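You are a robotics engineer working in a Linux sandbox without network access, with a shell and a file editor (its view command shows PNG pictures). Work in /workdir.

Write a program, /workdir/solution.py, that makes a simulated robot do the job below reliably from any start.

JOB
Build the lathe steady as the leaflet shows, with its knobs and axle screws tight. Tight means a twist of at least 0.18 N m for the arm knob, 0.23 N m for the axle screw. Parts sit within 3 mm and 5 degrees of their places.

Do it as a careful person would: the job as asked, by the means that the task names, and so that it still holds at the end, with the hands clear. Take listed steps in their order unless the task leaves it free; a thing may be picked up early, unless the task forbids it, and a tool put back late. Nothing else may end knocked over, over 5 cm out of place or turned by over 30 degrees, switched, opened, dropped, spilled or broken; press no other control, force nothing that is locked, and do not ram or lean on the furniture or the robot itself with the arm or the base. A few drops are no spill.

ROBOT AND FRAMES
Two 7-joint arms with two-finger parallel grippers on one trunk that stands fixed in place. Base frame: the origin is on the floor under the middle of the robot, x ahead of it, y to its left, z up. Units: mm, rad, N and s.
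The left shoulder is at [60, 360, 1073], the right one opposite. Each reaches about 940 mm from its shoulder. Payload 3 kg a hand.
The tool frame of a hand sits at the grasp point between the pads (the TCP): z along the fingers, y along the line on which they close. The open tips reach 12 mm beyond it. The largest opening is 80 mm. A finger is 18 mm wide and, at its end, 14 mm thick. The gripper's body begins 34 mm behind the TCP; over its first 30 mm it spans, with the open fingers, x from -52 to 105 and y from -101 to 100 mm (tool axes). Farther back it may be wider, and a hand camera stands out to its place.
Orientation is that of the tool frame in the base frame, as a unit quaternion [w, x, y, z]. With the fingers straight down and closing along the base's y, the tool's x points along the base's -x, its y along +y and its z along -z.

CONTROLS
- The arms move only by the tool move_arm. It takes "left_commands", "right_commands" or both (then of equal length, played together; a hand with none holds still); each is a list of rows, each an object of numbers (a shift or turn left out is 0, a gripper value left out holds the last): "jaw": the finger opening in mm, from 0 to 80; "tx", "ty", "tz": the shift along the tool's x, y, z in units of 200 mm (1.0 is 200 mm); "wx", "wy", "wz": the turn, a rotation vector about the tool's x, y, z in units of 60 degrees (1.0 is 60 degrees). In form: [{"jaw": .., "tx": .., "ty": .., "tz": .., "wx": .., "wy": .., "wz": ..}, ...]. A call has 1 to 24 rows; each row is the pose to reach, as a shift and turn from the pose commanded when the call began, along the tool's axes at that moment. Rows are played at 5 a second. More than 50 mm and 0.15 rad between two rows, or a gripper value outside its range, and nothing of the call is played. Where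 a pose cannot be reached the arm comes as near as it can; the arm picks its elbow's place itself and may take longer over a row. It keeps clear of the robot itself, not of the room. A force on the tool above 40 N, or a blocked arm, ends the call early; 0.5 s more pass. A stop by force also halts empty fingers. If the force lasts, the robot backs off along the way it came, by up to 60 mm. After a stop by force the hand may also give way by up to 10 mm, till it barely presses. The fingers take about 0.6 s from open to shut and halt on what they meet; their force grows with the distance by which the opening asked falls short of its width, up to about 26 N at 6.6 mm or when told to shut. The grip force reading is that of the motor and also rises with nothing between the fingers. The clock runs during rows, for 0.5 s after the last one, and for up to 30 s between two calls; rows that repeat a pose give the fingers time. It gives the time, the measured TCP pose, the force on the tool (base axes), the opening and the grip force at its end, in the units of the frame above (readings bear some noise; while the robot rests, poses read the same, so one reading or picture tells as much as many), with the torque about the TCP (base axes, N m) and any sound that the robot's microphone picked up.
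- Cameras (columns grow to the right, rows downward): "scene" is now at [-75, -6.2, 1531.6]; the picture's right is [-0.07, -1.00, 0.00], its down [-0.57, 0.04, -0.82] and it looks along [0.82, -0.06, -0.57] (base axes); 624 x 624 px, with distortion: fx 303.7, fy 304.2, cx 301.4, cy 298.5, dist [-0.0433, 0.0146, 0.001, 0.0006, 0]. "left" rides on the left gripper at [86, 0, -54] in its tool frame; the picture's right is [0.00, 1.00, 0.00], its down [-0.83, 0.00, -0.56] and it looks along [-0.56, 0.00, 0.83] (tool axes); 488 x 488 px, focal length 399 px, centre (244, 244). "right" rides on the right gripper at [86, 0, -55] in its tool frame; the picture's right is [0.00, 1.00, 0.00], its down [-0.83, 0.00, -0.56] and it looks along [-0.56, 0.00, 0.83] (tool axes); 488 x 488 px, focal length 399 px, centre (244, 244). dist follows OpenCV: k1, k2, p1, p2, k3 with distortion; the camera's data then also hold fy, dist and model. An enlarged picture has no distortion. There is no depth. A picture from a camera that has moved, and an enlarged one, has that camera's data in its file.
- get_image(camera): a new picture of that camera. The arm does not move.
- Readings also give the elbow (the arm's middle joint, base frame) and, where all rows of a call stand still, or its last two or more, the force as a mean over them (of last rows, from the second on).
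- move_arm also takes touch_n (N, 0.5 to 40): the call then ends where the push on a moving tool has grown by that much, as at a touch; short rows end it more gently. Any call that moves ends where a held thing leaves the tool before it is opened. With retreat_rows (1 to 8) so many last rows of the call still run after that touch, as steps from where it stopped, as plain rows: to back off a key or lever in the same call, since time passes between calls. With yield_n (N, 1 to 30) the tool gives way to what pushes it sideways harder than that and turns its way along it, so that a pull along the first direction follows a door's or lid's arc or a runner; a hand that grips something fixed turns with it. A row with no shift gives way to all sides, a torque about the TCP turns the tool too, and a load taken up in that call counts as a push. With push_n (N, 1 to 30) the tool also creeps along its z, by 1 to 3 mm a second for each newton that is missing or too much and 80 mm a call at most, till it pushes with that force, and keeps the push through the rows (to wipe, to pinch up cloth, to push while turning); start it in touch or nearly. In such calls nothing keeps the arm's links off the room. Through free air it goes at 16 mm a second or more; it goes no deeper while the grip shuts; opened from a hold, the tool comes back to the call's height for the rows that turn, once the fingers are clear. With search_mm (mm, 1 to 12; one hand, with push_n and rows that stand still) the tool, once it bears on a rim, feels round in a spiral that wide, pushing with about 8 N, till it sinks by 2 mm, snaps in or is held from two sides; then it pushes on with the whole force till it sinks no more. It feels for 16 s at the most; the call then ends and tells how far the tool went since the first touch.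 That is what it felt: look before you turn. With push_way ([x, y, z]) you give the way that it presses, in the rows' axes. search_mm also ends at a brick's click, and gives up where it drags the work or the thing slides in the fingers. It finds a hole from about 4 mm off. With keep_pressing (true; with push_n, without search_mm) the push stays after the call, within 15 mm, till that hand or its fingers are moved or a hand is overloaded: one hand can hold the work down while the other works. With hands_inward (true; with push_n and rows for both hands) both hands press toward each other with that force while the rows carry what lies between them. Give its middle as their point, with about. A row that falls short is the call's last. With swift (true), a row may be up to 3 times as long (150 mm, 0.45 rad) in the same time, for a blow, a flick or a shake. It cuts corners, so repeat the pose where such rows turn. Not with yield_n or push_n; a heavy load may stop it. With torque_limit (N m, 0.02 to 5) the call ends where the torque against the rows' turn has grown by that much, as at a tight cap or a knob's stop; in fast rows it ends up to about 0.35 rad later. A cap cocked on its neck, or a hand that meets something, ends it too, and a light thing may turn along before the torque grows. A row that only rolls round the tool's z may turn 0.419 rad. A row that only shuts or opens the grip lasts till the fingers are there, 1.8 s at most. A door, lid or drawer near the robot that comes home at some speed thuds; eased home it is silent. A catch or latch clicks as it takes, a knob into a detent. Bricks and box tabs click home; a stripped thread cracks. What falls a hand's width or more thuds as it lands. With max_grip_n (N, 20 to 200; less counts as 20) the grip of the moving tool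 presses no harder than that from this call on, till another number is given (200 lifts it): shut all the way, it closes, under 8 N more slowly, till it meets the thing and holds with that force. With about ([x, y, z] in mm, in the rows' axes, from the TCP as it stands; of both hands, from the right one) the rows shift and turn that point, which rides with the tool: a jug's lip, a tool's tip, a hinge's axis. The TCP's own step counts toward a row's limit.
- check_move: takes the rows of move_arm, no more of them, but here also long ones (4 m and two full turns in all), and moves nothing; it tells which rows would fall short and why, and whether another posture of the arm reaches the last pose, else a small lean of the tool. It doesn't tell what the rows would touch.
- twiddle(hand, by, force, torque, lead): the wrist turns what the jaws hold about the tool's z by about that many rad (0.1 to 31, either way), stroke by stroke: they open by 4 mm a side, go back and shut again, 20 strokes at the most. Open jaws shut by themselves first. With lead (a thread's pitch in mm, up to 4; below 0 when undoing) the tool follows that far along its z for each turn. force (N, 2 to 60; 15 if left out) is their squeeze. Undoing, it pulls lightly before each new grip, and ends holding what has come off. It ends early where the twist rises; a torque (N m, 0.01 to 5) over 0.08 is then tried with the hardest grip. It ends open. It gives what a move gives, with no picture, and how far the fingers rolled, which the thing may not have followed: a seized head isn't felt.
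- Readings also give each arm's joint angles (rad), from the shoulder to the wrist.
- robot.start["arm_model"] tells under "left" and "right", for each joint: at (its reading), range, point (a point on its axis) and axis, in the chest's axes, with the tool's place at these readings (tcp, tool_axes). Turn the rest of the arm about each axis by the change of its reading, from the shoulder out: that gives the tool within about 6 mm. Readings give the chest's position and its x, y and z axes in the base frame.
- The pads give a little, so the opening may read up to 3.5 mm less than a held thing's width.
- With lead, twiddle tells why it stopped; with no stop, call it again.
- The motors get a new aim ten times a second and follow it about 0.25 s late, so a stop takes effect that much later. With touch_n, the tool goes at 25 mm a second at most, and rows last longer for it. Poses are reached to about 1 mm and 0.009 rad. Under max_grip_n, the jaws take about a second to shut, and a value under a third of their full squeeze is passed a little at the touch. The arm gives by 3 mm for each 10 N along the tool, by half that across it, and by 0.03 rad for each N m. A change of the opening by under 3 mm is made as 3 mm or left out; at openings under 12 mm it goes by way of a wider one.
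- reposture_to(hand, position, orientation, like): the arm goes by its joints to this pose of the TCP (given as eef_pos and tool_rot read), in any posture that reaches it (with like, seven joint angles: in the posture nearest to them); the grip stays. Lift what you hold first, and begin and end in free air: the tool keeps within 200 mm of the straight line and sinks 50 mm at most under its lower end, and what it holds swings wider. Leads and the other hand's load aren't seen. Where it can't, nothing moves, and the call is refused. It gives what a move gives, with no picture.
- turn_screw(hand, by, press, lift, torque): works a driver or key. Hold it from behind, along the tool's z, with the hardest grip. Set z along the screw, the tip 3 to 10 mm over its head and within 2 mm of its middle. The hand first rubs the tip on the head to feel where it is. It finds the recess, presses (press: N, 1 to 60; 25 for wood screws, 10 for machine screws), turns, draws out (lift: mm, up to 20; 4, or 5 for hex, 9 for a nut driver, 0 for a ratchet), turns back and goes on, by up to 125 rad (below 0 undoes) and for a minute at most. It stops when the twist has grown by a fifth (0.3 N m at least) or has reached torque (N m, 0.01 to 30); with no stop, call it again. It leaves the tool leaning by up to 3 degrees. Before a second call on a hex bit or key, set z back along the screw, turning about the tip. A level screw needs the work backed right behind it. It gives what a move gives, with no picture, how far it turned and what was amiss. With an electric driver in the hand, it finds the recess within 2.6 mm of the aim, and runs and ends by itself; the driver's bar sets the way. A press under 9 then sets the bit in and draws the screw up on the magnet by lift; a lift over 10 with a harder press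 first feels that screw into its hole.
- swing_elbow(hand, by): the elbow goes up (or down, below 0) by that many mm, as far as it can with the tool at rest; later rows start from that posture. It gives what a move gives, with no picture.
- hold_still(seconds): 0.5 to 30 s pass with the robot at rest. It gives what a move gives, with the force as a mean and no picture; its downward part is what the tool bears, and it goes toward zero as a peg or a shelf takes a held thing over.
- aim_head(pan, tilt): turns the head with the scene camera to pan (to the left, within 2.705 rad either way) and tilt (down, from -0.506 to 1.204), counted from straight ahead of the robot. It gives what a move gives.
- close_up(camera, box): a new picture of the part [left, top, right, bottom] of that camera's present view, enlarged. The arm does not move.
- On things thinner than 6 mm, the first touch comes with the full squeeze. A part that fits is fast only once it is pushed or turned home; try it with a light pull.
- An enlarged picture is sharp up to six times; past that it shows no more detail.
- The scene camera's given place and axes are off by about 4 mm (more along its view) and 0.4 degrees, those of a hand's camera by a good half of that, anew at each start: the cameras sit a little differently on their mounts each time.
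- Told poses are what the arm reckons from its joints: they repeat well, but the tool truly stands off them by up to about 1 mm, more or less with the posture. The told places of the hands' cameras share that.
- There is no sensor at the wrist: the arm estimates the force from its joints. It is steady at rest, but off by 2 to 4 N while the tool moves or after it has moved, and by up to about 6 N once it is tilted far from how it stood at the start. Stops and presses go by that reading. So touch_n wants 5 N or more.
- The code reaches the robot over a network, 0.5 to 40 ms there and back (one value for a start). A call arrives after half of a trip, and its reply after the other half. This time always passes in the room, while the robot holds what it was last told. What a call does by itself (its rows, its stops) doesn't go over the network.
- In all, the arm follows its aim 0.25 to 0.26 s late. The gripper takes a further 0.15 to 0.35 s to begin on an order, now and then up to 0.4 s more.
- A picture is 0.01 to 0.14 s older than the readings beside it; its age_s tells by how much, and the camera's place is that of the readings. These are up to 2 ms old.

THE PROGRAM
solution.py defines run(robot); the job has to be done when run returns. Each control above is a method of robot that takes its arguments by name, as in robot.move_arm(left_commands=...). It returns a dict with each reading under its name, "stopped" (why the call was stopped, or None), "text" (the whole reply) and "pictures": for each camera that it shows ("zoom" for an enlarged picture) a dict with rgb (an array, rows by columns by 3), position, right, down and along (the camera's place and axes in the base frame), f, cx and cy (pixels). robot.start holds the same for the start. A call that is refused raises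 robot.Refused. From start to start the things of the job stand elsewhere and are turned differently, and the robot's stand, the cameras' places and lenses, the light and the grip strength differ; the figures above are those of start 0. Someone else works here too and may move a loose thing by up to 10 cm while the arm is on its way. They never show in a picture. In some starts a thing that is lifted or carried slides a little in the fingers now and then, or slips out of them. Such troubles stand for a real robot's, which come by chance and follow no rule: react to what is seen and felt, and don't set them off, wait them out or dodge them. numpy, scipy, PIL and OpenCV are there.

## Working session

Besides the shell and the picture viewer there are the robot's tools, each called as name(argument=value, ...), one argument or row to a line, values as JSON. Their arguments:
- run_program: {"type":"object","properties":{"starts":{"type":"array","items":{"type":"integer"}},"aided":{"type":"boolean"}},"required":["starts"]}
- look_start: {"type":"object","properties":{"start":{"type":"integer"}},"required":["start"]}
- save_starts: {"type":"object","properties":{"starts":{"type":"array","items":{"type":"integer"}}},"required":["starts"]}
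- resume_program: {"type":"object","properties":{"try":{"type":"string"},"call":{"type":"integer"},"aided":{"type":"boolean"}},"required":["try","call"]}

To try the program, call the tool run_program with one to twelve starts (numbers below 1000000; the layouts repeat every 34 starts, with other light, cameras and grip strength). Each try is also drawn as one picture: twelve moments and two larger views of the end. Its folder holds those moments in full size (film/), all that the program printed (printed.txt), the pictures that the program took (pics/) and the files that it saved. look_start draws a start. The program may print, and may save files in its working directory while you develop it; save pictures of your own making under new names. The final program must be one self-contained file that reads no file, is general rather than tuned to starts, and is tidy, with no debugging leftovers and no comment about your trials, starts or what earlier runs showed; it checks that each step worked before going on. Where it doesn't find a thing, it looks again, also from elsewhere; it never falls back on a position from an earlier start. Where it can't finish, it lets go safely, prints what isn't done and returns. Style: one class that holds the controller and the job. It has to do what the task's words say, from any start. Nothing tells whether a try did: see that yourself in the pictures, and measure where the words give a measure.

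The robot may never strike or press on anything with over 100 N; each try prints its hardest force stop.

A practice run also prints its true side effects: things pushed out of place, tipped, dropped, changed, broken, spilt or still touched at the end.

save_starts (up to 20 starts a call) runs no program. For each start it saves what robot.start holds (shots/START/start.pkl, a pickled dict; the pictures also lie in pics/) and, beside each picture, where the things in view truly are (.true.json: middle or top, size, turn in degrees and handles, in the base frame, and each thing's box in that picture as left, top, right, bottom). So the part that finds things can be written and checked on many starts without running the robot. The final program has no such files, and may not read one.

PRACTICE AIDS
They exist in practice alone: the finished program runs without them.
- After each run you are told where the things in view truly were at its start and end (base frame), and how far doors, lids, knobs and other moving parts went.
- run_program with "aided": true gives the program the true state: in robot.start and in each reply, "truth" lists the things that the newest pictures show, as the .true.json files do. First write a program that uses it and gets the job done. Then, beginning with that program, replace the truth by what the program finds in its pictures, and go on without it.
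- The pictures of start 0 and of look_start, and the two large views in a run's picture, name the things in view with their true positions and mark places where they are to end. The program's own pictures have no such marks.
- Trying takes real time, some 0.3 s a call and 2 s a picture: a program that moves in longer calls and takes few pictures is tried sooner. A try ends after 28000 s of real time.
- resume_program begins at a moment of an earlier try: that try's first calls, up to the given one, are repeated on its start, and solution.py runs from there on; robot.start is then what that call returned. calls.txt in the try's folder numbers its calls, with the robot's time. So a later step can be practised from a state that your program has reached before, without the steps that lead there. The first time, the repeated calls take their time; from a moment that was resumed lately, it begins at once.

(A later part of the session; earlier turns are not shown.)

```bash
cd /workdir; sed -n 1,480p src/g_ctrl.py
```

```text
# ---------------------------------------------------------------- the robot at work

BENCH_LEVEL, SURVEY_HEIGHT, HOVER = 749.0, 1210.0, 55.0
PARKED = {hand: tool_pose([500, 420 * side, 1040], 0) for hand, side in SIDES.items()}
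LOOKING_DOWN = np.array([[0, -1, 0], [-1, 0, 0], [0, 0, -1.0]])
STATIONS = (("left", 65), ("left", 260), ("left", 455), ("right", -520), ("right", -325), ("right", -130))
TILES = [[left, top, left + 174, top + 174] for top in (0, 174) for left in (70, 244)]
ROW_KEYS = ("tx", "ty", "tz", "wx", "wy", "wz")
ORDER = ("foot", "arm", "washer", "knob", "axle", "wheel", "screw")
THREAD_START = {"knob": 6.2, "screw": 4.5}
WIGGLE = ((1, 0), (2, 0), (2, 0), (0, 0), (-2, 0), (-2, 0), (-1, 2), (1, 2), (1, 0), (1, -2), (-1, -2), (0, 0), (0, 0), (0, 0))
PECKS = ((0, 0), (1.8, 0), (-1.8, 0), (0, 1.7), (0, -1.7), (3.6, 0), (-3.6, 0))
PITCH, KNOB_TORQUE, SCREW_TORQUE, STROKE = 1.0, 0.3, 0.33, deg(300)


class Builder:
    """Drives the robot and keeps what is known about the bench. A step that goes wrong raises RuntimeError."""

    def __init__(self, robot):
        self.robot, self.state, self.cameras = robot, robot.start, {}
        for hand in HANDS:
            picture = robot.start["pictures"][hand]
            left, _, right = np.linalg.svd(np.c_[picture["right"], picture["down"], picture["along"]])
            self.cameras[hand] = Bag(frame=inverse(self.tool(hand)) @ pose(picture["position"], left @ right),
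                                     f=picture["f"], centre=np.array([picture["cx"], picture["cy"]]) - 0.5)
        self.bench = np.full(MAP_SIZE, BENCH_LEVEL + 130, np.float32)
        self.board = self.ring = self.home = self.key = self.held = self.attempt = self.unchecked = None
        self.loose, self.fitted, self.snug, self.tight = [], {}, set(), set()
        self.flops, self.resets, self.unsure = [], [], False

    # ------------------------------------------------------------ moving

    def call(self, control, **arguments):
        reply = getattr(self.robot, control)(**arguments)
        if "left_eef_pos" in reply:
            self.state = reply
        return reply

    def tool(self, hand):
        rotation = Rotation.from_quat(np.roll(self.state[hand + "_tool_rot"], -1))
        return pose(self.state[hand + "_eef_pos"], rotation.as_matrix())

    def jaw(self, hand):
        return self.state[hand + "_gripper_width"]

    def roll(self, hand):
        return self.state[hand + "_joint angles"][6]

    def move(self, hand, rows, **options):
        """Plays rows. Gives the reason if they were cut short."""
        return self.call("move_arm", **{hand + "_commands": rows}, **options)["stopped"]

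    def play(self, hand, frames, jaw=None, **options):
        """Moves a hand through poses. Gives the reason if it was stopped."""
        frames = [row for before, frame in zip([self.tool(hand), *frames], frames) for row in line(before, frame)]
        for first in range(0, len(frames), 24):
            steps = inverse(self.tool(hand)) @ np.array(frames[first:first + 24])
            rows = [dict(zip(ROW_KEYS, np.r_[step[:3, 3] / 200, turn_vector(step[:3, :3]) / deg(60)].tolist()),
                         **({} if jaw is None else {"jaw": float(jaw)})) for step in steps]
            stopped = self.move(hand, rows, **options)
            if stopped:
                return stopped
        return None

    def glide(self, hand, target, step=45.0, settle=0, **options):
        """Moves a hand in a straight line, in rows of at most `step`, and rests there for `settle` rows."""
        return self.play(hand, line(self.tool(hand), target, step) + [target] * settle, **options)

    def set_jaw(self, hand, opening):
        self.move(hand, [{"jaw": float(opening)}] * 2)

    def lower(self, hand, target, touch=10.0, stages=((25, 15), (8, 4), (0, 1.5)), up=UP):
        """Goes down to a pose in stages (height, step), which evens out the arm's errors.

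        Gives the height at which the tool ends, which is more than zero after a touch.
        """
        for height, step in stages:
            if self.glide(hand, shifted(target, up * height), step, touch_n=touch):
                break
        return (self.tool(hand) - target)[:3, 3] @ up

    def withdraw(self, hand, height=HOVER, up=UP):
        """Goes straight up: slowly at first, and at rest in the end."""
        start = self.tool(hand)
        heights = [*np.arange(4, 13, 4), *np.linspace(12, height, int(height / 20) + 2)[1:], height, height]
        return self.play(hand, [shifted(start, up * rise) for rise in heights])

    def tangled(self, hand):
        """Whether an arm's joints stand otherwise than they would with the elbow up."""
        return abs(self.roll(hand) - posture(hand, self.tool(hand))[2]) > 0.4

    def untangle(self, hand):
        """Brings an arm that has run into its joint limits back to the posture in which it began."""
        if self.tangled(hand) or not np.isfinite(strain(hand, self.tool(hand))):
            self.glide(hand, shifted(self.tool(hand), UP * max(0, BENCH_LEVEL + 260 - self.tool(hand)[2, 3])))
            self.call("reposture_to", hand=hand, position=PARKED[hand][:3, 3].tolist(),
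                      orientation=np.roll(Rotation.from_matrix(PARKED[hand][:3, :3]).as_quat(), 1).tolist(),
                      like=self.robot.start[hand + "_joint angles"])

    def travel(self, hand, target, jaw=None):
        """Takes a hand to a pose, over everything that stands in between. The other hand makes room."""
        other = HANDS[hand == "left"]
        if target is not PARKED[hand] and np.linalg.norm((self.tool(other) - PARKED[other])[:3, 3]) > 30:
            self.travel(other, PARKED[other])
        if self.tangled(hand):
            self.call("swing_elbow", hand=hand, by=300)
        start, body = self.tool(hand), [HAND, fingers(0, np.ceil(max(self.jaw(hand), jaw or 0)), 9)]
        if self.holds(hand):
            body.append(apply(self.held.part, MODELS[self.held.kind].skin))
        floor = np.maximum(widen(self.heights(), 10), BENCH_LEVEL + 20)
        for level in np.arange(min(start[2, 3], target[2, 3]), 1200, 15):
            first, last = (shifted(frame, UP * max(0, level - frame[2, 3])) for frame in (start, target))
            path = sweep(hand, first, last, self.roll(hand))
            if headroom(floor, path, np.vstack(body)).min() > 10:
                break
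        else:
            first, last = start, target
            path = sweep(hand, first, last, self.roll(hand))
        stopped = first[2, 3] > start[2, 3] and self.glide(hand, first)
        stopped = stopped or self.play(hand, [*path[4::4], last, last], jaw)
        stopped = stopped or last[2, 3] > target[2, 3] and self.glide(hand, target, settle=2)
        miss = inverse(self.tool(hand)) @ target
        if stopped or np.linalg.norm(miss[:3, 3]) > 8 or np.linalg.norm(turn_vector(miss[:3, :3])) > 0.08:
            raise RuntimeError(f"the {hand} hand did not get where it was sent ({stopped or 'out of reach'})")

    # ------------------------------------------------------------ what stands where

    def holds(self, hand):
        return self.held is not None and self.held.hand == hand

    def ground(self):
        """Height map of all that a loose part can lie on."""
        return self.bench if self.board is None else build_up(self.bench, solids_of(self.steady()))

    def steady(self):
        """The ring and the parts on it."""
        return [Bag(kind="ring", pose=self.ring)] + [Bag(kind=kind, pose=self.ring @ frame)
                                                     for (kind, _), frame in self.fitted.items()]

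    def heights(self, *without):
        """Height map of everything but these things and what is held."""
        skipped = {id(thing) for thing in (*without, self.held and self.held.thing, None)}
        return build_up(self.ground(), solids_of(thing for thing in [*self.loose, self.key] if id(thing) not in skipped))

    def forget(self, thing):
        self.loose = [other for other in self.loose if other is not thing]

    def bias(self, tools):
        """A cost for tool poses like those that have failed."""
        return sum(6.0 * ((np.linalg.norm((tools - flop)[:, :3, 3], axis=1) < 20)
                          & (np.linalg.norm((tools - flop)[:, :3, :3], axis=(1, 2)) < 0.45)) for flop in self.flops)

    # ------------------------------------------------------------ looking

    def look(self, hand, box=None, screen=None):
        """A shot from a hand's camera, of its whole view or of a box in it."""
        reply = self.call("close_up", camera=hand, box=box) if box else self.call("get_image", camera=hand)
        picture, tool = reply["pictures"]["zoom" if box else hand], self.tool(hand)
        blinds = finger_blocks(self.jaw(hand))
        if self.holds(hand):
            blinds += [placed(self.held.part, solid) for solid in MODELS[self.held.kind].solids]
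        image = np.asarray(picture["rgb"], np.float32)
        return Bag(frame=tool @ self.cameras[hand].frame, f=picture["f"], image=image, size=np.array(image.shape[1::-1]),
                   centre=np.array([picture["cx"], picture["cy"]]) - 0.5, tool=tool, jaw=self.jaw(hand),
                   blinds=[placed(tool, solid) for solid in blinds], screen=screen)

    def box_around(self, hand, point, radius):
        """The box in a hand's view around a point that is given in the tool's frame."""
        camera = self.cameras[hand]
        side = int(2 * camera.centre[0] + 1)
        half = int(np.clip(radius * scale_at(camera, point), side / 12, side / 2))
        middle = np.clip(project(camera, point), half, side - half).astype(int)
        return [*(middle - half).tolist(), *(middle + half).tolist()]

    def look_down_from(self, hand, x, y):
        """Holds a hand's camera high over a place, looking straight down and turned no more than the wrist needs."""
        tools = np.array([pose([x, y, SURVEY_HEIGHT], turn(UP * yaw) @ LOOKING_DOWN) @ inverse(self.cameras[hand].frame)
                          for yaw in deg([0, 8, -8, 16, -16, 24, -24, 32, -32])])
        self.travel(hand, tools[np.isfinite(strain(hand, tools)).argmax()], 80)

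    def seek_ring(self):
        """Finds the ring anywhere on the bench."""
        for hand, x, y in (("right", 690, -100), ("left", 690, 100), ("right", 690, -300), ("left", 620, 0)):
            self.look_down_from(hand, x, y)
            found = find_ring(self.look(hand), assembly(self.fitted), BENCH_LEVEL)
            if found.match > 0.45:
                self.ring = found.pose if self.board is None else shifted(found.pose, UP * (self.ring - found.pose)[2, 3])
                return
        raise RuntimeError("the ring is not in sight")

    def calibrate(self, hand):
        """Measures how a camera sits on its hand, from two opposite views of the ring."""
        outward = (self.ring[:3, 3] - SHOULDERS[hand]) * [1, 1, 0]
        spot, fits = self.ring[:3, 3] + UP * 190 - unit(outward) * max(0, np.linalg.norm(outward) - 750), []
        for yaw, jaw in ((90, 70), (-90, 20)):
            self.travel(hand, tool_pose(spot, bearing(outward) + SIDES[hand] * deg(yaw)), jaw)
            shot, found = self.look(hand), Bag(pose=self.ring)
            for reach in (8, 2):
                found = fit([shot], MODELS["ring"].layers, found.pose, [4, 4, 4, 0.01, 0.01, 0.01], reach)
            if found.match < 0.45:
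                raise RuntimeError("the ring is not where it was seen")
            fits.append(found)
        result = calibrate(fits, self.cameras[hand].frame)
        if np.linalg.norm((result.mount - self.cameras[hand].frame)[:3, 3]) > 10:
            raise RuntimeError(f"the {hand} camera could not be calibrated")
        self.cameras[hand].frame = result.mount
        self.ring = level_pose(result.ring[:3, 3], bearing(result.ring[:3, 0]))

    def tour(self, stations, shift=(0, 0)):
        """Enlarged shots straight down from stations along the bench."""
        found = []
        for hand, y in stations:
            self.look_down_from(hand, self.home[0, 3] - 80 + shift[0], self.home[1, 3] + 12 + y + shift[1])
            found.append([self.look(hand, box) for box in TILES])
        return found

    def stations_near(self, *frames):
        return [(hand, y) for hand, y in STATIONS if any(abs(self.home[1, 3] + 12 + y - frame[1, 3]) < 190 for frame in frames)]

    def get_bearings(self):
        """Calibrates the cameras and finds the ring, the board, the key and the loose parts."""
        self.seek_ring()
        for hand in ("right", "left"):
            self.calibrate(hand)
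        self.home = self.ring
        stations = self.tour(STATIONS)
        tiles = sum(stations, [])
        board = fit(tiles, MODELS["board"].layers, self.ring @ level_pose([-12.5, 0, 0], np.pi / 2), [8, 8, 0, 0, 0, 0.02], 8,
                    slack=SLACK).pose
        self.board, self.bench = board, bench_heights(board)
        stand = board @ level_pose(KEY_BLOCK * [1, 1, 0] + UP * 2, np.pi / 2)
        self.key = Bag(kind="key", pose=fit_key(tiles, board, stand).pose, stowed=True)
        self.bench = build_up(self.bench, [solid for view in self.take_stock(stations) for solid in cloth_solids(view)])

    def take_stock(self, stations):
        """Checks the loose parts that these shots show and looks for those that are missing. Gives the plan views."""
        tiles, ground = sum(stations, []), self.ground()
        screen, relief = build_up(ground, solids_of([self.key])), terrain(ground)
        for tile in tiles:
            tile.screen, tile.tones = screen, tones(tile, ground, self.board[2, 3])
        views = [mosaic(shots, self.board[2, 3] + 6) for shots in stations]
        for thing in list(self.loose):
            if any(in_view(tile, centre_of(thing), -1) for tile in tiles):
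                seen = examine(thing.kind, facing(tiles, centre_of(thing)), thing.pose, relief, 4)
                self.forget(thing)
                self.loose += [seen] * (seen.merit > 0.55)
        fixed = [solid for solid in solids_of([self.key, *self.steady()]) if not getattr(solid, "bore", 0)]
        racks = [placed(self.board, solid) for solid in MODELS["board"].solids[1:]]
        for (known, least), kind in product(((fixed + racks, 0.5), (fixed, 0.3)), COUNTS):
            if self.missing(kind):
                found = find_parts(kind, self.missing(kind), tiles, views, relief, known + solids_of(self.loose))
                self.loose += [thing for thing in found if thing.merit > least]
        return views

    def missing(self, kind):
        return COUNTS[kind] - sum(thing.kind == kind for thing in self.loose + self.steady())

    def search_for(self, kind):
        """Looks the bench over, from more and more places, till a loose part of a kind is known."""
        for shift in ((0, 0), (-70, 95), (60, -60)):
            if not any(thing.kind == kind for thing in self.loose):
                self.take_stock(self.tour(STATIONS, shift))
        if not any(thing.kind == kind for thing in self.loose):
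            raise RuntimeError(f"no {kind} is in sight")

    def sight_ring(self, hand):
        """The fit of the ring, which may have been dragged or turned, from where a hand is."""
        shot, layers, doubt = self.look(hand, screen=self.heights()), assembly(self.fitted), [3, 3, 0.1, 0, 0, 0.03]
        best = fit([shot], layers, self.ring, doubt, 4)
        for guess in level_guesses(shot, layers, self.ring, self.tool(hand)[:3, 3]) if best.match < 0.8 else []:
            found = fit([shot], layers, guess, doubt, 4)
            best = found if found.match > best.match + 0.04 else best
        return Bag(pose=best.pose, match=best.match, shot=shot)

    def see_ring(self, hand):
        """Corrects the ring's pose from where a hand is. Gives the shot."""
        found = self.sight_ring(hand)
        if found.match < 0.45:
            raise RuntimeError("the ring is not where it was")
        self.ring = found.pose
        return found.shot

    def see_seated(self, hand, kind, index):
        """Corrects the poses of the ring and of a part on it from where a hand is. Gives whether the part is there."""
        shot, shape, frame = self.see_ring(hand), MODELS[kind], self.fitted[kind, index]
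        shot.screen = build_up(self.bench, solids_of(Bag(kind=key[0], pose=self.ring @ other)
                                                     for key, other in self.fitted.items() if key[1] != index))
        if kind == "arm":
            return self.see_arm(shot, index)
        expected = self.seat_in(shot, kind, index) @ frame
        doubt = [0.5, 0.5, 2, 0, 0, 0.15] if kind in THREAD_START else [3, 3, 0.1, 0, 0, 0.1]
        starts = [level_pose(UP * z, deg(spin)) for spin in (0, 20, 40) for z in (0, 3)] if kind == "knob" else [np.eye(4)]
        found = best_of(fit([shot], shape.layers, expected @ start, doubt, 3, shape.middle) for start in starts)
        if found.match < 0.45 or np.linalg.norm((found.pose - expected)[:2, 3]) > 2.5:
            return False
        if kind in THREAD_START:
            moved = frame @ inverse(expected) @ found.pose
            self.fitted[kind, index] = level_pose(np.r_[frame[:2, 3], moved[2, 3]], bearing(moved[:3, 0]))
        if kind == "wheel":
            self.fitted[kind, index] = shifted(frame, (inverse(self.ring) @ found.pose - frame)[:3, 3] * [1, 1, 0])
        if kind in ("washer", "knob"):
            self.see_arm(shot, index)
        return True

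    def see_arm(self, shot, index):
        """Corrects the pose of an arm, which slides and swings till it is clamped. Gives whether it is there."""
        arm, focus = self.fitted["arm", index], (*seat_of("washer", index, self.fitted)[:2, 3], 100)
        around, own = (assembly(self.fitted, lambda key: (key == ("arm", index)) == muted) for muted in (True, False))
        found = fit([shot], around, self.ring, [1.5, 1.5, 0, 0, 0, 0.01], 3, focus=focus)
        ring = found.pose if found.match > 0.5 else self.ring
        found = best_of(fit([shot], own, ring @ pose(arm[:3, 0] * slide), [3, 3, 0.1, 0, 0, 0.1], 3, arm[:3, 3])
                        for slide in (0, -6, 6))
        moved = inverse(ring) @ found.pose @ arm
        there = found.match > 0.55 and abs((inverse(arm) @ moved)[1, 3]) < 2
        if there:
            self.fitted["arm", index] = moved
        return there

    def seat_in(self, shot, kind, index):
        """The ring's pose as the surroundings of one seat show it."""
        focus = (*seat_of(kind, index, self.fitted)[:2, 3], 60 if kind in BARS else 30)
        found = fit([shot], assembly(self.fitted), self.ring, [0.7, 0.7, 0, 0, 0, 0], 1.5, focus=focus)
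        return found.pose if found.match > 0.5 and found.seen > 30 else self.ring

    def see_loose(self, hand, thing):
        """Corrects a loose part's pose from where a hand is, unless it is hidden from there."""
        kind, ground = thing.kind, self.ground()
        shot, relief = self.look(hand, screen=self.heights(thing)), terrain(ground)
        if in_sight(shot, apply(thing.pose, MODELS[kind].skin)).mean() < 0.3:
            return
        shot.tones = tones(shot, ground, self.board[2, 3])
        seen = examine(kind, [shot], thing.pose, relief, 5)
        if seen.merit < 0.6:
            rotations = attitudes(kind, [0] if kind in (*DISCS, "knob") else [], 20) + [thing.pose[:3, :3]]
            seen = max(seen, identify(kind, [shot], centre_of(thing), rotations, relief), key=lambda found: found.merit)
        if seen.merit < 0.3:
            self.forget(thing)
            raise RuntimeError(f"the {kind} is not where it was")
        thing.pose = seen.pose

    def see_held(self):
        """Checks the grip and measures how the part lies in the fingers, in which it may have slid or swung."""
        held = self.check_grip()
        shape, grasped = MODELS[held.kind], apply(inverse(held.part), UP * 5)
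        size = np.ptp(shape.skin, axis=0).max()
        shot = self.look(held.hand, self.box_around(held.hand, apply(held.part, shape.middle), 10 + size / 2))
        shot.frame, shot.blinds = self.cameras[held.hand].frame, finger_blocks(shot.jaw)
        best = fit([shot], shape.layers, held.part, held.doubt, 4, grasped)
        swings = {"key": sorted(range(-75, 76, 15), key=abs), "screw": ()}.get(held.kind, (0, 12, -12))
        for angle, slide in product(swings, (0, 6)):
            if best.match < 0.6:
                start = turned(shifted(held.part, UP * slide), [0, deg(angle), 0], UP * 5)
                found = fit([shot], shape.layers, start, [3, 0.3, 3, 0.01, 0.12, 0.01], 4 + size / 15, grasped)
                best = found if found.match > max(best.match + 0.15, 0.6) and found.seen > 40 else best
        if best.match > 0.4:
            held.part = best.pose

    # ------------------------------------------------------------ taking and setting down

    def check_grip(self):
        held = self.held
        if not max(1.5, held.width - 5) < self.jaw(held.hand) < held.width + 1.2:
            self.held = None
            self.set_jaw(held.hand, max(held.opening, self.jaw(held.hand)))
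            raise RuntimeError(f"the {held.kind} is not in the fingers")
        return held

    def seize(self, thing, stance, tool, up=UP):
        """Goes down to a tool pose and closes the fingers on a thing."""
        hand, grip = stance.hand, stance.grip
        if self.lower(hand, tool, up=up) > 2.5:
            raise RuntimeError(f"the hand was stopped on its way down to the {thing.kind}")
        self.set_jaw(hand, 0)
        self.held = Bag(thing=thing, kind=thing.kind, hand=hand, part=grip.part, width=grip.width, opening=stance.opening,
                        doubt=grip.doubt, origin=Bag(hand=hand, grip=grip, tool=tool, opening=stance.opening))
        self.check_grip()

    def release(self, opening, up=UP):
        """Lets go and draws back."""
        hand, self.held = self.held.hand, None
        self.set_jaw(hand, opening)
        if self.withdraw(hand, up=up):
            raise RuntimeError("the hand was caught as it drew back")

    def pick(self, thing, stance):
        """Lifts a loose part. Does not, and gives False, if a closer look shows that it lies too differently."""
        hand, kind, self.attempt = stance.hand, thing.kind, stance.tool
        self.travel(hand, shifted(stance.tool, UP * HOVER), stance.opening)
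        self.see_loose(hand, thing)
        tool = nearest_twin(kind, thing.pose, stance.tool @ stance.grip.part) @ stance.grip.tool
        if np.abs(apply(tool, fingers(0, 40, 99)) - apply(stance.tool, fingers(0, 40, 99))).max() > 1.5:
            cost, opening = tightness(margins(self.heights(thing)), tool[None], stance.grip.width)
            if not np.isfinite(cost[0] + strain(hand, tool)) or angle_between(tool[:3, 2], stance.tool[:3, 2]) > 0.2:
                return False
            stance.opening = opening[0]
        if abs(stance.opening - self.jaw(hand)) > 2 or np.linalg.norm((tool - stance.tool)[:3]) > 4:
            self.travel(hand, shifted(tool, UP * HOVER), stance.opening)
        self.seize(thing, stance, tool)
        if self.withdraw(hand):
            raise RuntimeError(f"the {kind} did not come away")
        self.check_grip()
        return True

    def set_down(self, stance):
        """Sets the held part down on the bench."""
        held, rest, self.attempt = self.held, stance.tool @ stance.grip.part, stance.tool
        self.travel(held.hand, shifted(stance.tool, UP * HOVER))
        self.see_held()
        height = self.lower(held.hand, rest @ inverse(held.part), 8.0)
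        if height > 6 and stance is not held.origin:
            raise RuntimeError(f"the place for the {held.kind} is not free")
        held.thing.pose = lowered(held.kind, self.tool(held.hand) @ held.part, terrain(self.ground()))
        self.release(stance.opening)

    def push(self, thing, push):
        """Pushes a loose part along with the shut fingers and looks where it ends."""
        hand, before, self.attempt = push.hand, centre_of(thing), push.tool
        self.travel(hand, shifted(push.tool, UP * HOVER), 0)
        self.see_loose(hand, thing)
        if np.linalg.norm(centre_of(thing) - before) < 3:
            if self.lower(hand, push.tool, 8.0) > 1.5:
                raise RuntimeError(f"the hand was stopped on its way down beside the {thing.kind}")
            self.glide(hand, push.end, 4, touch_n=10)
            self.glide(hand, shifted(self.tool(hand), unit((push.tool - push.end)[:3, 3]) * 6))
            self.withdraw(hand)
            self.flops.append(push.tool)
            self.take_stock(self.tour(self.stations_near(push.end)))

    def shift(self, plan):
        """Brings a loose part to another place on the bench."""
        if hasattr(plan, "push"):
            self.push(plan.thing, plan.push)
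        elif self.pick(plan.thing, plan.pick):
            self.set_down(plan.put)

    # ------------------------------------------------------------ choosing what to do

    def picks(self, thing, choices, room, hands=HANDS):
        """The ways to take a thing with one of some grips, for each hand that has any."""
        found = {hand: stances(hand, twins(thing.kind, thing.pose), choices, room, 0.0, self.bias) for hand in hands}
        return {hand: picks for hand, picks in found.items() if picks}

    def pick_cost(self, thing, choices, room, hands=HANDS):
        return min((pick.cost + pick.grip.cost for picks in self.picks(thing, choices, room, hands).values()
                    for pick in picks.values()), default=np.inf)

    def plan_direct(self, thing, goals, room):
        """The best plan that takes a thing with one grip to one of the goals, which are stances by hand."""
        return cheapest(plan for goal in goals for hand, puts in goal.items()
                        for picks in self.picks(thing, [put.grip for put in puts.values()], room, [hand]).values()
                        for plan in pairings(picks, puts))

    def plan_detour(self, thing, tilt, sequel, hands=HANDS, reach=800, keep_out=()):
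        """The best plan that sets a thing down within reach of one of the hands. sequel(thing, room) is the cost from there."""
        heights = self.heights(thing)
        room = margins(heights)
        picks = {hand: varied(own) for hand, own in self.picks(thing, grips(thing.kind), room).items()}
        if not picks:
            return None

        def rank(middles):
            spans = [np.min([np.hypot(*(middles - SHOULDERS[hand])[:, :2].T) for hand in group], 0) for group in (picks, hands)]
            return (sum(np.where(span < reach, (np.maximum(span - 620, 0) / 180) ** 2, np.inf) for span in spans)
                    + np.linalg.norm(middles - centre_of(thing), axis=1) / 400
                    + 2.0 * (apply(inverse(self.board), middles)[:, 0] < -150))

        rests = resting_places(thing.kind, tilt, self.board, build_up(heights, keep_out), rank)
        ample = margins(widen(heights, 2))
        plan = plan_setting_down(thing.kind, picks, rests, room, self.bias, lambda rest: sequel(Bag(kind=thing.kind, pose=rest), ample))
        return plan and Bag(**vars(plan), thing=thing, index=None)

    def plan_clearing(self, thing, keep_out):
        """A plan that takes a thing out of some solids."""
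        plans = (self.plan_detour(thing, tilt, lambda *_: 0.0, keep_out=keep_out) for tilt in REST_TILTS[thing.kind])
        return next(filter(None, plans), None)

    def plans_to_free(self, thing):
        """Plans that make a thing easier to take: its neighbours are moved away, or it is pushed out of its corner."""
```

```bash
cd /workdir; sed -n 481,952p src/g_ctrl.py
```

```text
        def distance(other):
            return np.linalg.norm(centre_of(other) - centre_of(thing))

        room, choices = margins(self.heights(thing)), grips(thing.kind)
        neighbours = sorted((other for other in self.loose if 0 < distance(other) < 130), key=distance)
        clearings = (self.plan_clearing(other, [cylinder(130, 0, 2000, centre_of(thing)[:2])]) for other in neighbours)
        if self.pick_cost(thing, choices, margins(self.heights(*self.loose))) < self.pick_cost(thing, choices, room):
            yield from clearings
        push = plan_push(thing, room, self.bias, lambda frame: self.pick_cost(Bag(kind=thing.kind, pose=frame), choices, room))
        yield push and Bag(thing=thing, push=push, index=None)
        yield from clearings

    def plans(self, kind):
        """Moves toward mounting a part, the most direct first: to its seat `index` or, with none, to a better place."""
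        things, room = [thing for thing in self.loose if thing.kind == kind], margins(self.heights())
        goals = {index: {hand: stances(hand, twins(kind, self.ring @ seat_of(kind, index, self.fitted)), grips(kind, True),
                                       room, None, self.bias) for hand in HANDS}
                 for index in range(COUNTS[kind]) if (kind, index) not in self.fitted}
        hands = [hand for hand in HANDS if any(goal[hand] for goal in goals.values())]
        if not hands:
            raise RuntimeError(f"the seat of the {kind} is out of reach")
        options, rooms = {index: [] for index in goals}, [margins(self.heights(thing)) for thing in things]
        for (thing, room), (index, goal) in product(zip(things, rooms), goals.items()):
            plan = self.plan_direct(thing, [goal], room)
            options[index] += [Bag(**vars(plan), thing=thing, index=index)] if plan else []
        yield cheapest(min(filter(None, options.values()), key=len, default=[]))

        def mounting(thing, room):
            return getattr(self.plan_direct(thing, goals.values(), room), "cost", np.inf)

        def handing_over(thing, room):
            return self.pick_cost(thing, grips(kind), room, hands)

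        def standing_up(thing, room):
            return self.pick_cost(thing, [grip for grip in grips(kind) if grip.across and -64 < grip.family[0] <= 0], room, hands)

        yield cheapest(filter(None, [self.plan_detour(thing, REST_TILTS[kind][0], mounting, hands) for thing in things]))
        for thing, room in zip(things, rooms):
            if handing_over(thing, room) == np.inf:
                yield self.plan_detour(thing, REST_TILTS[kind][0], handing_over, hands, 900)
            if kind in ("axle", "knob"):
                yield self.plan_detour(thing, 99 if kind == "axle" else 90, standing_up, hands)
        for thing in things:
            yield from self.plans_to_free(thing)

    def plan(self, kind):
        plan = next(filter(None, self.plans(kind)), None)
        if not plan:
            raise RuntimeError(f"no {kind} can be taken as it lies")
        return plan

    # ------------------------------------------------------------ mounting

    def add(self, kind):
        """Mounts one more part of a kind."""
        for _ in range(10):
            self.place_ring()
            self.search_for(kind)
            plan = self.plan(kind)
            if plan.index is None:
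                self.shift(plan)
            elif self.pick(plan.thing, plan.pick):
                self.mount(plan.index, plan.put)
                return
        raise RuntimeError(f"no {kind} could be brought to its seat")

    def mount(self, index, stance):
        """Puts the held part on its seat, lets go and checks it."""
        held, self.attempt = self.held, stance.tool
        hand, kind, rise = held.hand, held.kind, max(stance.grip.rise, THREAD_START.get(held.kind, 0.0))
        hover = shifted(stance.tool, UP * (HOLDS[kind].entry - stance.grip.rise + 35))
        if kind in BARS:  # a bar hides its own seat, which is therefore seen from one side
            hover = min((hover @ pose([0, side, 0]) for side in (55, -55)), key=lambda tool: posture(hand, tool)[0])
        for _ in range(3):
            self.travel(hand, hover)
            self.see_held()
            seat = self.seat_in(self.see_ring(hand), kind, index) @ seat_of(kind, index, self.fitted)
            frame = nearest_twin(kind, seat, stance.tool @ held.part)
            if self.insert(hand, shifted(frame, UP * rise) @ inverse(held.part), HOLDS[kind].entry - rise, kind):
                break
            self.withdraw(hand, hover[2, 3] - self.tool(hand)[2, 3])
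        else:
            raise RuntimeError(f"the {kind} would not go on its seat")
        if kind == "knob":
            self.stroke(hand, push_n=5)
        self.forget(held.thing)
        seat = shifted(seat_of(kind, index, self.fitted), UP * THREAD_START.get(kind, 0.0))
        self.fitted[kind, index] = nearest_twin(kind, seat, inverse(self.ring) @ self.tool(hand) @ held.part)
        self.unchecked = hand, kind, index
        self.release(stance.opening)
        self.confirm(*self.unchecked)

    def insert(self, hand, target, depth, kind):
        """Lowers the held part through the last `depth` mm of its way, feeling for the opening. Gives whether it is home."""
        stages = ((depth + 14, 12), (depth + 3, 4), (-0.5, 1.5))
        if kind == "screw":
            for offset in PECKS:
                aim = shifted(target, turn(UP * bearing(target[:3, 2])) @ [*offset, 0])
                if self.lower(hand, aim, 6.0, stages[any(offset):]) < depth - 4:
                    return True
                self.glide(hand, shifted(self.tool(hand), UP * 10), 5)
            return False
        height, push = self.lower(hand, target, 8.0, stages), 15 if kind == "foot" else 8
        if max(2.2, depth - 3) < height < depth + 3:
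            self.move(hand, [{}] * 3, push_n=push, search_mm=3)
        elif 1.2 < height < depth - 3:
            self.move(hand, [{"ty": side / 200, "wz": angle / 60} for side, angle in WIGGLE], push_n=push)
        return (self.tool(hand) - target)[2, 3] < 2.2

    def confirm(self, hand, kind, index):
        """Looks, if need be from several sides, whether a part sits on its seat."""
        above = apply(self.ring @ self.fitted[kind, index], UP * (MODELS[kind].height + 60))
        there = np.linalg.norm(self.tool(hand)[:3, 3] - above) < 70 and self.see_seated(hand, kind, index)
        for yaw in deg([45, -45, 110, -110]):
            tool = tool_pose(above, bearing(above - SHOULDERS[hand]) + yaw)
            if not there and np.isfinite(strain(hand, tool)):
                self.travel(hand, tool, 70)
                there = self.see_seated(hand, kind, index)
        self.unchecked = None
        if not there:
            del self.fitted[kind, index]
            self.snug.discard((kind, index))
            self.tight.discard((kind, index))
            raise RuntimeError(f"the {kind} does not sit on its seat")

    def grip_seated(self, kind, index, choices):
        """Closes a hand on a part that sits on the ring. Gives the stance."""
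        thing = Bag(kind=kind, pose=self.ring @ self.fitted[kind, index])
        others = [other for other in self.steady() if not np.array_equal(other.pose, thing.pose)]
        room = margins(build_up(self.bench, solids_of(others + self.loose)))
        stance = cheapest(pick for picks in self.picks(thing, choices, room).values() for pick in picks.values())
        if not stance:
            raise RuntimeError(f"the {kind} on the ring is out of reach")
        self.travel(stance.hand, shifted(stance.tool, UP * HOVER), stance.opening)
        self.confirm(stance.hand, kind, index)
        frame = nearest_twin(kind, self.ring @ self.fitted[kind, index], stance.tool @ stance.grip.part)
        if np.linalg.norm((self.tool(stance.hand) - stance.tool)[:3, :3]) > 0.1:
            self.travel(stance.hand, shifted(stance.tool, UP * HOVER), stance.opening)
        self.seize(thing, stance, frame @ stance.grip.tool)
        self.held = None
        return stance

    def slot_offset(self, index):
        """How far an arm stands along its slot from where it belongs."""
        return (inverse(seat_of("arm", index, {})) @ self.fitted["arm", index])[0, 3]

    def misplaced(self, index):
        """Whether an arm needs to be set right. More is put up with once it is clamped."""
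        miss = np.linalg.norm((seat_of("axle", index, self.fitted) - seat_of("axle", index, {}))[:3, 3])
        clamped = ("knob", index) in self.tight
        return (abs(self.slot_offset(index)) > 1.5 and (miss > 2.6 or not clamped) and ("axle", index) not in self.fitted
                and self.resets.count((index, clamped)) < (2 if clamped else 5))

    def centre_arm(self, index):
        """Slides an arm along its slot till the stud is in the middle."""
        self.resets.append((index, False))
        stance = self.grip_seated("arm", index, grips("arm", True))
        way = -self.slot_offset(index) * (self.ring @ self.fitted["arm", index])[:3, 0]
        self.lower(stance.hand, shifted(self.tool(stance.hand), way), 8.0, ((2, 1), (0, 0.7)))
        self.fitted["arm", index] = seat_of("arm", index, self.fitted)
        self.set_jaw(stance.hand, stance.opening)
        self.withdraw(stance.hand)
        self.confirm(stance.hand, "arm", index)

    # ------------------------------------------------------------ tightening

    def stroke(self, hand, step=0.4, **options):
        """Turns what a hand grips clockwise for as far as the wrist goes. Gives the reason if it was stopped."""
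        angle = max(0.05, SIDES[hand] * (self.roll(hand) - ROLL_MIDDLE) + STROKE / 2)
        turns = np.linspace(0, angle, min(24, int(np.ceil(angle / step))) + 1)[1:]
        rows = [{"wz": float(a / deg(60)), "tz": float(PITCH * a / (2 * np.pi) / 200)} for a in turns]
        return self.move(hand, rows, **options)

    def wind_back(self, stance, spot):
        """Lets go, turns the wrist back by whole sixths of a turn and grips again with the tool at a spot."""
        hand = stance.hand
        self.set_jaw(hand, stance.opening)
        back = deg(60) * np.floor((ROLL_RANGE - 0.1 - SIDES[hand] * (self.roll(hand) - ROLL_MIDDLE)) / deg(60))
        yaw = attitude(self.tool(hand))[0]
        self.move(hand, [{"wz": float(-a / deg(60))} for a in np.linspace(0, back, int(back / 0.4) + 2)[1:]])
        self.glide(hand, tool_pose(spot, yaw + back))
        self.set_jaw(hand, 0)

    def tighten_knob(self, index):
        """Runs a knob down in long strokes till the twist rises, then has it drawn tight."""
        seat = seat_of("knob", index, self.fitted)
        stance = self.grip_seated("knob", index, grips("knob", True)[:1])
        hand, rise, tight = stance.hand, (self.fitted["knob", index] - seat)[2, 3], False
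        try:
            for _ in range(16):
                before = self.roll(hand)
                stopped = self.stroke(hand, 0.4 if rise > 2 else 0.25, torque_limit=0.26 if rise > 2 else 0.18)
                rise = max(0.0, rise - PITCH * abs(self.roll(hand) - before) / (2 * np.pi))
                if stopped:
                    reply = self.call("twiddle", hand=hand, by=0.8, torque=KNOB_TORQUE, lead=PITCH)
                    tight = "torque asked" in (reply["stopped"] or "")
                    if tight:
                        break
                self.wind_back(stance, apply(self.ring @ seat, stance.grip.tool[:3, 3] + UP * rise))
        finally:
            self.fitted["knob", index] = shifted(seat, UP * rise * (not tight))
            self.set_jaw(hand, stance.opening)
            self.withdraw(hand)
        if not tight:
            raise RuntimeError("the knob did not draw tight")
        self.tight.add(("knob", index))
        self.confirm(hand, "knob", index)
        if (self.fitted["knob", index] - seat)[2, 3] > 2.5:
            self.tight.remove(("knob", index))
            raise RuntimeError("the knob is not down on its washer")

    def ease_knob(self, index):
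        """Undoes a knob far enough to free its arm, unless the ring turns along with it."""
        self.resets.append((index, True))
        stance = self.grip_seated("knob", index, grips("knob", True)[:1])
        hand, before = stance.hand, bearing(self.ring[:3, 0])
        self.tight.remove(("knob", index))
        self.move(hand, [{"wz": -angle / 60} for angle in range(3, 25, 3)])
        self.see_ring(hand)
        if abs(wrap(bearing(self.ring[:3, 0]) - before)) < deg(10):
            self.move(hand, [{"wz": -angle / 60, "tz": -PITCH * angle / 360 / 200} for angle in range(12, 97, 12)])
        self.set_jaw(hand, stance.opening)
        self.withdraw(hand)
        self.confirm(hand, "knob", index)

    def start_screw(self, index):
        """Runs a screw in between the fingertips, leaving the tightening to the key."""
        seat = seat_of("screw", index, self.fitted)
        stance = self.grip_seated("screw", index, [head_grip()])
        hand, rise, stops = stance.hand, THREAD_START["screw"], 0
        self.snug.add(("screw", index))
        for count in range(8):
            if count:
                self.wind_back(stance, apply(self.ring @ seat, stance.grip.tool[:3, 3] + UP * rise))
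            before = self.roll(hand)
            stops = stops + 1 if self.stroke(hand, **({"torque_limit": 0.26} if count else {"push_n": 5})) else 0
            rise = max(0.0, rise - PITCH * abs(self.roll(hand) - before) / (2 * np.pi))
            if stops == 2 or rise < 0.3:
                break
        self.fitted["screw", index] = shifted(seat, UP * rise)
        self.set_jaw(hand, stance.opening)
        self.withdraw(hand)
        self.confirm(hand, "screw", index)

    def take_key(self):
        """Draws the key out of its block, with the fingers along its shaft."""
        hand, grip = "right", key_grip(self.key.pose)
        for look in (True, False):
            tool = within_reach(hand, self.key.pose, grip.part, KEY_GRIP, 5)
            if look:
                self.travel(hand, shifted(tool, -tool[:3, 2] * HOVER), 45)
                self.see_key(hand)
        self.seize(self.key, Bag(hand=hand, grip=grip, opening=45), tool, -tool[:3, 2])
        self.key.stowed = False
        if self.withdraw(hand, 62, -tool[:3, 2]):
            raise RuntimeError("the key did not come out")

    def head_of(self, index, ring):
        return apply(ring @ self.fitted["screw", index], UP * MODELS["screw"].height)

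    def tighten_screw(self, index):
        """Drives a screw home with the key."""
        if self.held is None:
            self.take_key()
        hand, seat = self.held.hand, seat_of("screw", index, self.fitted)
        for _ in range(6):
            head = self.head_of(index, self.ring)
            yaw = bearing(head - SHOULDERS[hand]) + deg(45)
            self.travel(hand, tool_pose(head + UP * (KEY_GRIP + 35), yaw))
            self.see_held()
            if tilt_of(self.tool(hand) @ self.held.part) > deg(3):
                raise RuntimeError("the key has swung in the fingers")
            head = self.head_of(index, self.seat_in(self.see_ring(hand), "screw", index))
            tool = tool_pose(head, yaw)
            tool = shifted(tool, head - apply(tool, self.held.part[:3, 3]))
            if self.lower(hand, shifted(tool, UP * 6), 6.0, ((14, 8), (0, 3))) > 3:
                raise RuntimeError("the key was stopped above the screw")
            reply = self.call("turn_screw", hand=hand, by=60.0, press=10.0, lift=5.0, torque=SCREW_TORQUE)
            rise = max(0.0, (self.fitted["screw", index] - seat)[2, 3] - PITCH * reply.get("turned", 0) / (2 * np.pi))
            self.fitted["screw", index] = shifted(seat, UP * rise)
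            self.free_key(index)
            if "twist" in (reply["stopped"] or ""):
                self.tight.add(("screw", index))
                return
        raise RuntimeError("the screw did not draw tight")

    def free_key(self, index):
        """Eases the key out of a screw's socket, in which it jams unless it stands upright and free of twist."""
        held, level = self.held, self.head_of(index, self.ring)[2]
        key = self.tool(held.hand) @ held.part
        tip, straight = np.r_[key[:2, 3], min(key[2, 3], level - 3)], held.origin.grip.part
        held.part = shifted(straight, (held.part - straight)[:3] @ [0, 0, KEY_GRIP, 1])
        for rounds in range(1, 4):
            upright = level_pose(tip, bearing(key[:3, 0]) + deg(3))
            sways = [heading(row * np.pi / 3) * deg(0.8) * rounds + UP * deg(3) * np.sin(row * np.pi / 2) for row in range(18)]
            frames = [shifted(turned(upright, sway, tip), UP * 0.7 * row) for row, sway in enumerate(sways)]
            self.play(held.hand, [upright @ inverse(held.part)] * 2 + [frame @ inverse(held.part) for frame in frames])
            self.glide(held.hand, shifted(upright, UP * 30) @ inverse(held.part), 8, settle=2)
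            found = self.sight_ring(held.hand)
            if found.match > 0.45 and np.linalg.norm((self.head_of(index, found.pose) - tip)[:2]) < 6:
                self.ring = found.pose
                return
            self.lower(held.hand, upright @ inverse(held.part), 6.0, ((8, 5), (0, 2)))
        self.withdraw(held.hand)

    def return_key(self):
        """Puts the key back into its block, turned as it was."""
        held, self.attempt = self.held, None
        hand, stood = held.hand, level_pose(self.key.pose[:3, 3], bearing(self.key.pose[:3, 0]))
        for _ in range(5):
            tool = within_reach(hand, stood, held.part, KEY_DEPTH, 2.5)
            up = (tool @ held.part)[:3, 2]
            self.travel(hand, shifted(tool, up * 75))
            self.see_held()
            board = fit([self.look(hand)], MODELS["board"].layers[2:], self.board, [1, 1, 0, 0, 0, 0], 2).pose
            tool = within_reach(hand, pose(apply(board, KEY_BLOCK - UP * KEY_DEPTH), stood[:3, :3]), held.part, KEY_DEPTH, 2.5)
            up = (tool @ held.part)[:3, 2]
            height = self.lower(hand, tool, 7.0, ((55, 10), (44, 4), (34, 1.5), (0, 3)), up)
            if 8 < height < KEY_DEPTH + 4:
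                feel = {"search_mm": 3} if height > KEY_DEPTH - 3 else {}
                self.move(hand, [{}] * (3 if feel else 12), push_n=8, push_way=(-up @ tool[:3, :3]).tolist(), **feel)
                height = (self.tool(hand) - tool)[:3, 3] @ up
            if height < 12:
                self.release(45, up)
                self.see_key(hand)
                return
            self.withdraw(hand, 62 - min(height, 45), up)
        raise RuntimeError("the key would not go into its block")

    def see_key(self, hand):
        """Corrects the key's pose in its block from where a hand is."""
        found = fit_key([self.look(hand)], self.board, self.key.pose)
        self.key.stowed = found.match > 0.3
        if not self.key.stowed:
            raise RuntimeError("the key is not in its block")
        self.key.pose = found.pose

    # ------------------------------------------------------------ the job

    def place_ring(self):
        """Slides the ring a little, if that is needed to bring all its seats within reach."""
        for _ in range(10):
            if ring_cost(self.ring, 798) < 99:
                return
            fixed = build_up(self.bench, solids_of([self.key]))
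            choices, places = [], ring_places(self.ring, self.home, self.board)
            for cost, goal in places[:80]:
                lane = [placed(blend(self.ring, goal, share), solid) for share in (0, 0.33, 0.67, 1) for solid in RING_LANE]
                mask = build_up(np.zeros(MAP_SIZE, np.float32), lane)
                if fixed[mask > 0].max() < self.board[2, 3] + 1:
                    blockers = [thing for thing in self.loose if height_at(mask, apply(thing.pose, MODELS[thing.kind].skin)).any()]
                    choices.append(Bag(cost=cost + 0.7 * len(blockers), goal=goal, lane=lane, blockers=blockers))
            choice = cheapest(choices)
            if not choice:
                raise RuntimeError("the ring has no room to move")
            if choice.blockers:
                plan = self.plan_clearing(choice.blockers[0], choice.lane)
                if not plan:
                    raise RuntimeError("a part is in the ring's way")
                self.shift(plan)
            else:
                self.slide_ring(choice.goal)
        raise RuntimeError("the ring could not be brought within reach")

    def slide_ring(self, goal):
        others = solids_of([*self.loose, self.key])
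        rooms = [margins(build_up(self.bench, others + solids_of([Bag(kind=kind, pose=ring @ frame) for (kind, _), frame in self.fitted.items()])
                                  + solids_of([Bag(kind="ring", pose=ring)])[1:])) for ring in (self.ring, goal)]
        choices = ring_grips()
        plan = cheapest(plan for hand in HANDS for plan in pairings(
            *[stances(hand, ring[None], choices, room, 0.0, self.bias) for ring, room in zip((self.ring, goal), rooms)]))
        if not plan:
            raise RuntimeError("the ring cannot be gripped")
        stance, hand, self.attempt = plan.pick, plan.pick.hand, plan.pick.tool
        self.travel(hand, shifted(stance.tool, UP * HOVER), stance.opening)
        self.see_ring(hand)
        self.seize(Bag(kind="ring"), stance, self.ring @ stance.grip.tool)
        start, self.held = self.ring, None
        stopped = self.play(hand, [blend(start, goal, share) @ stance.grip.tool for share in np.linspace(0, 1, 16)[1:]], touch_n=25)
        self.ring = shifted(self.tool(hand) @ stance.grip.part, 0)
        self.ring = level_pose(np.r_[self.ring[:2, 3], start[2, 3]], bearing(self.ring[:3, 0]))
        self.set_jaw(hand, stance.opening)
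        self.withdraw(hand)
        self.see_ring(hand)
        if stopped:
            raise RuntimeError("the ring met something")

    def regroup(self):
        """After a setback: frees the hands and looks again at the ring and at the place where it happened."""
        for hand in HANDS:
            if self.tool(hand)[2, 3] < BENCH_LEVEL + 150:
                self.withdraw(hand)
            self.untangle(hand)
        if self.board is None:
            return
        if self.held:
            self.return_key() if self.held.kind == "key" else self.set_down(self.held.origin)
        stations = self.tour(self.stations_near(self.ring, self.ring if self.attempt is None else self.attempt))
        found = fit(sum(stations, []), assembly(self.fitted), self.ring, [5, 5, 0, 0, 0, 0.05], 10, slack=SLACK)
        if found.match > 0.45:
            self.ring = found.pose
        else:
            self.seek_ring()
        if self.unchecked:
            self.confirm(*self.unchecked)
        self.take_stock(stations)

    def persist(self, step, *arguments):
        """Carries out a step, and tries again after a setback."""
        for _ in range(6):
            try:
                if self.unsure:
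                    self.regroup()
                    self.unsure = False
                return step(*arguments)
            except (RuntimeError, self.robot.Refused) as setback:
                print("Setback:", setback)
                self.unsure = True
                self.flops += [] if self.attempt is None else [self.attempt]
        raise RuntimeError("too many setbacks")

    def next_step(self):
        """The first step of the leaflet that is still to do, with its arguments."""
        for kind, index in self.fitted:
            if kind == "arm" and self.misplaced(index):
                return self.ease_knob if ("knob", index) in self.tight else self.centre_arm, index
            if kind == "knob" and (kind, index) not in self.tight:
                return self.tighten_knob, index
            if kind == "screw" and (kind, index) not in self.snug:
                return self.start_screw, index
        for kind in ORDER:
            if sum(key[0] == kind for key in self.fitted) < COUNTS[kind]:
                return self.add, kind
        for index in range(len(STUDS)):
            if ("screw", index) not in self.tight:
                return self.tighten_screw, index
        return (self.return_key,) if self.held else None

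    def build(self):
        self.persist(self.get_bearings)
        for _ in range(90):
            if self.next_step():
                self.persist(self.advance)

    def advance(self):
        if self.next_step():
            step, *arguments = self.next_step()
            step(*arguments)

    def wind_up(self):
        """Puts back what is still held and takes the hands away."""
        if self.held:
            self.persist(self.return_key if self.held.kind == "key" else self.regroup)
        for hand in HANDS:
            self.travel(hand, PARKED[hand], 80)

    def undone(self):
        wanted = [(kind, index) for kind in ORDER for index in range(COUNTS[kind])]
        return ([f"{kind} {index + 1} is not mounted" for kind, index in wanted if (kind, index) not in self.fitted]
                + [f"{kind} {index + 1} is not tight" for kind, index in self.fitted
                   if kind in THREAD_START and (kind, index) not in self.tight]
                + ["the key is not in its block"] * bool(self.key and not self.key.stowed))


def run(robot):
    builder = Builder(robot)
    for stage in (builder.build, builder.wind_up):
        try:
            stage()
        except (RuntimeError, robot.Refused) as trouble:
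            print("Giving up:", trouble)
    print("Not done: " + "; ".join(builder.undone()) if builder.undone() else "The lathe steady is built.")
```

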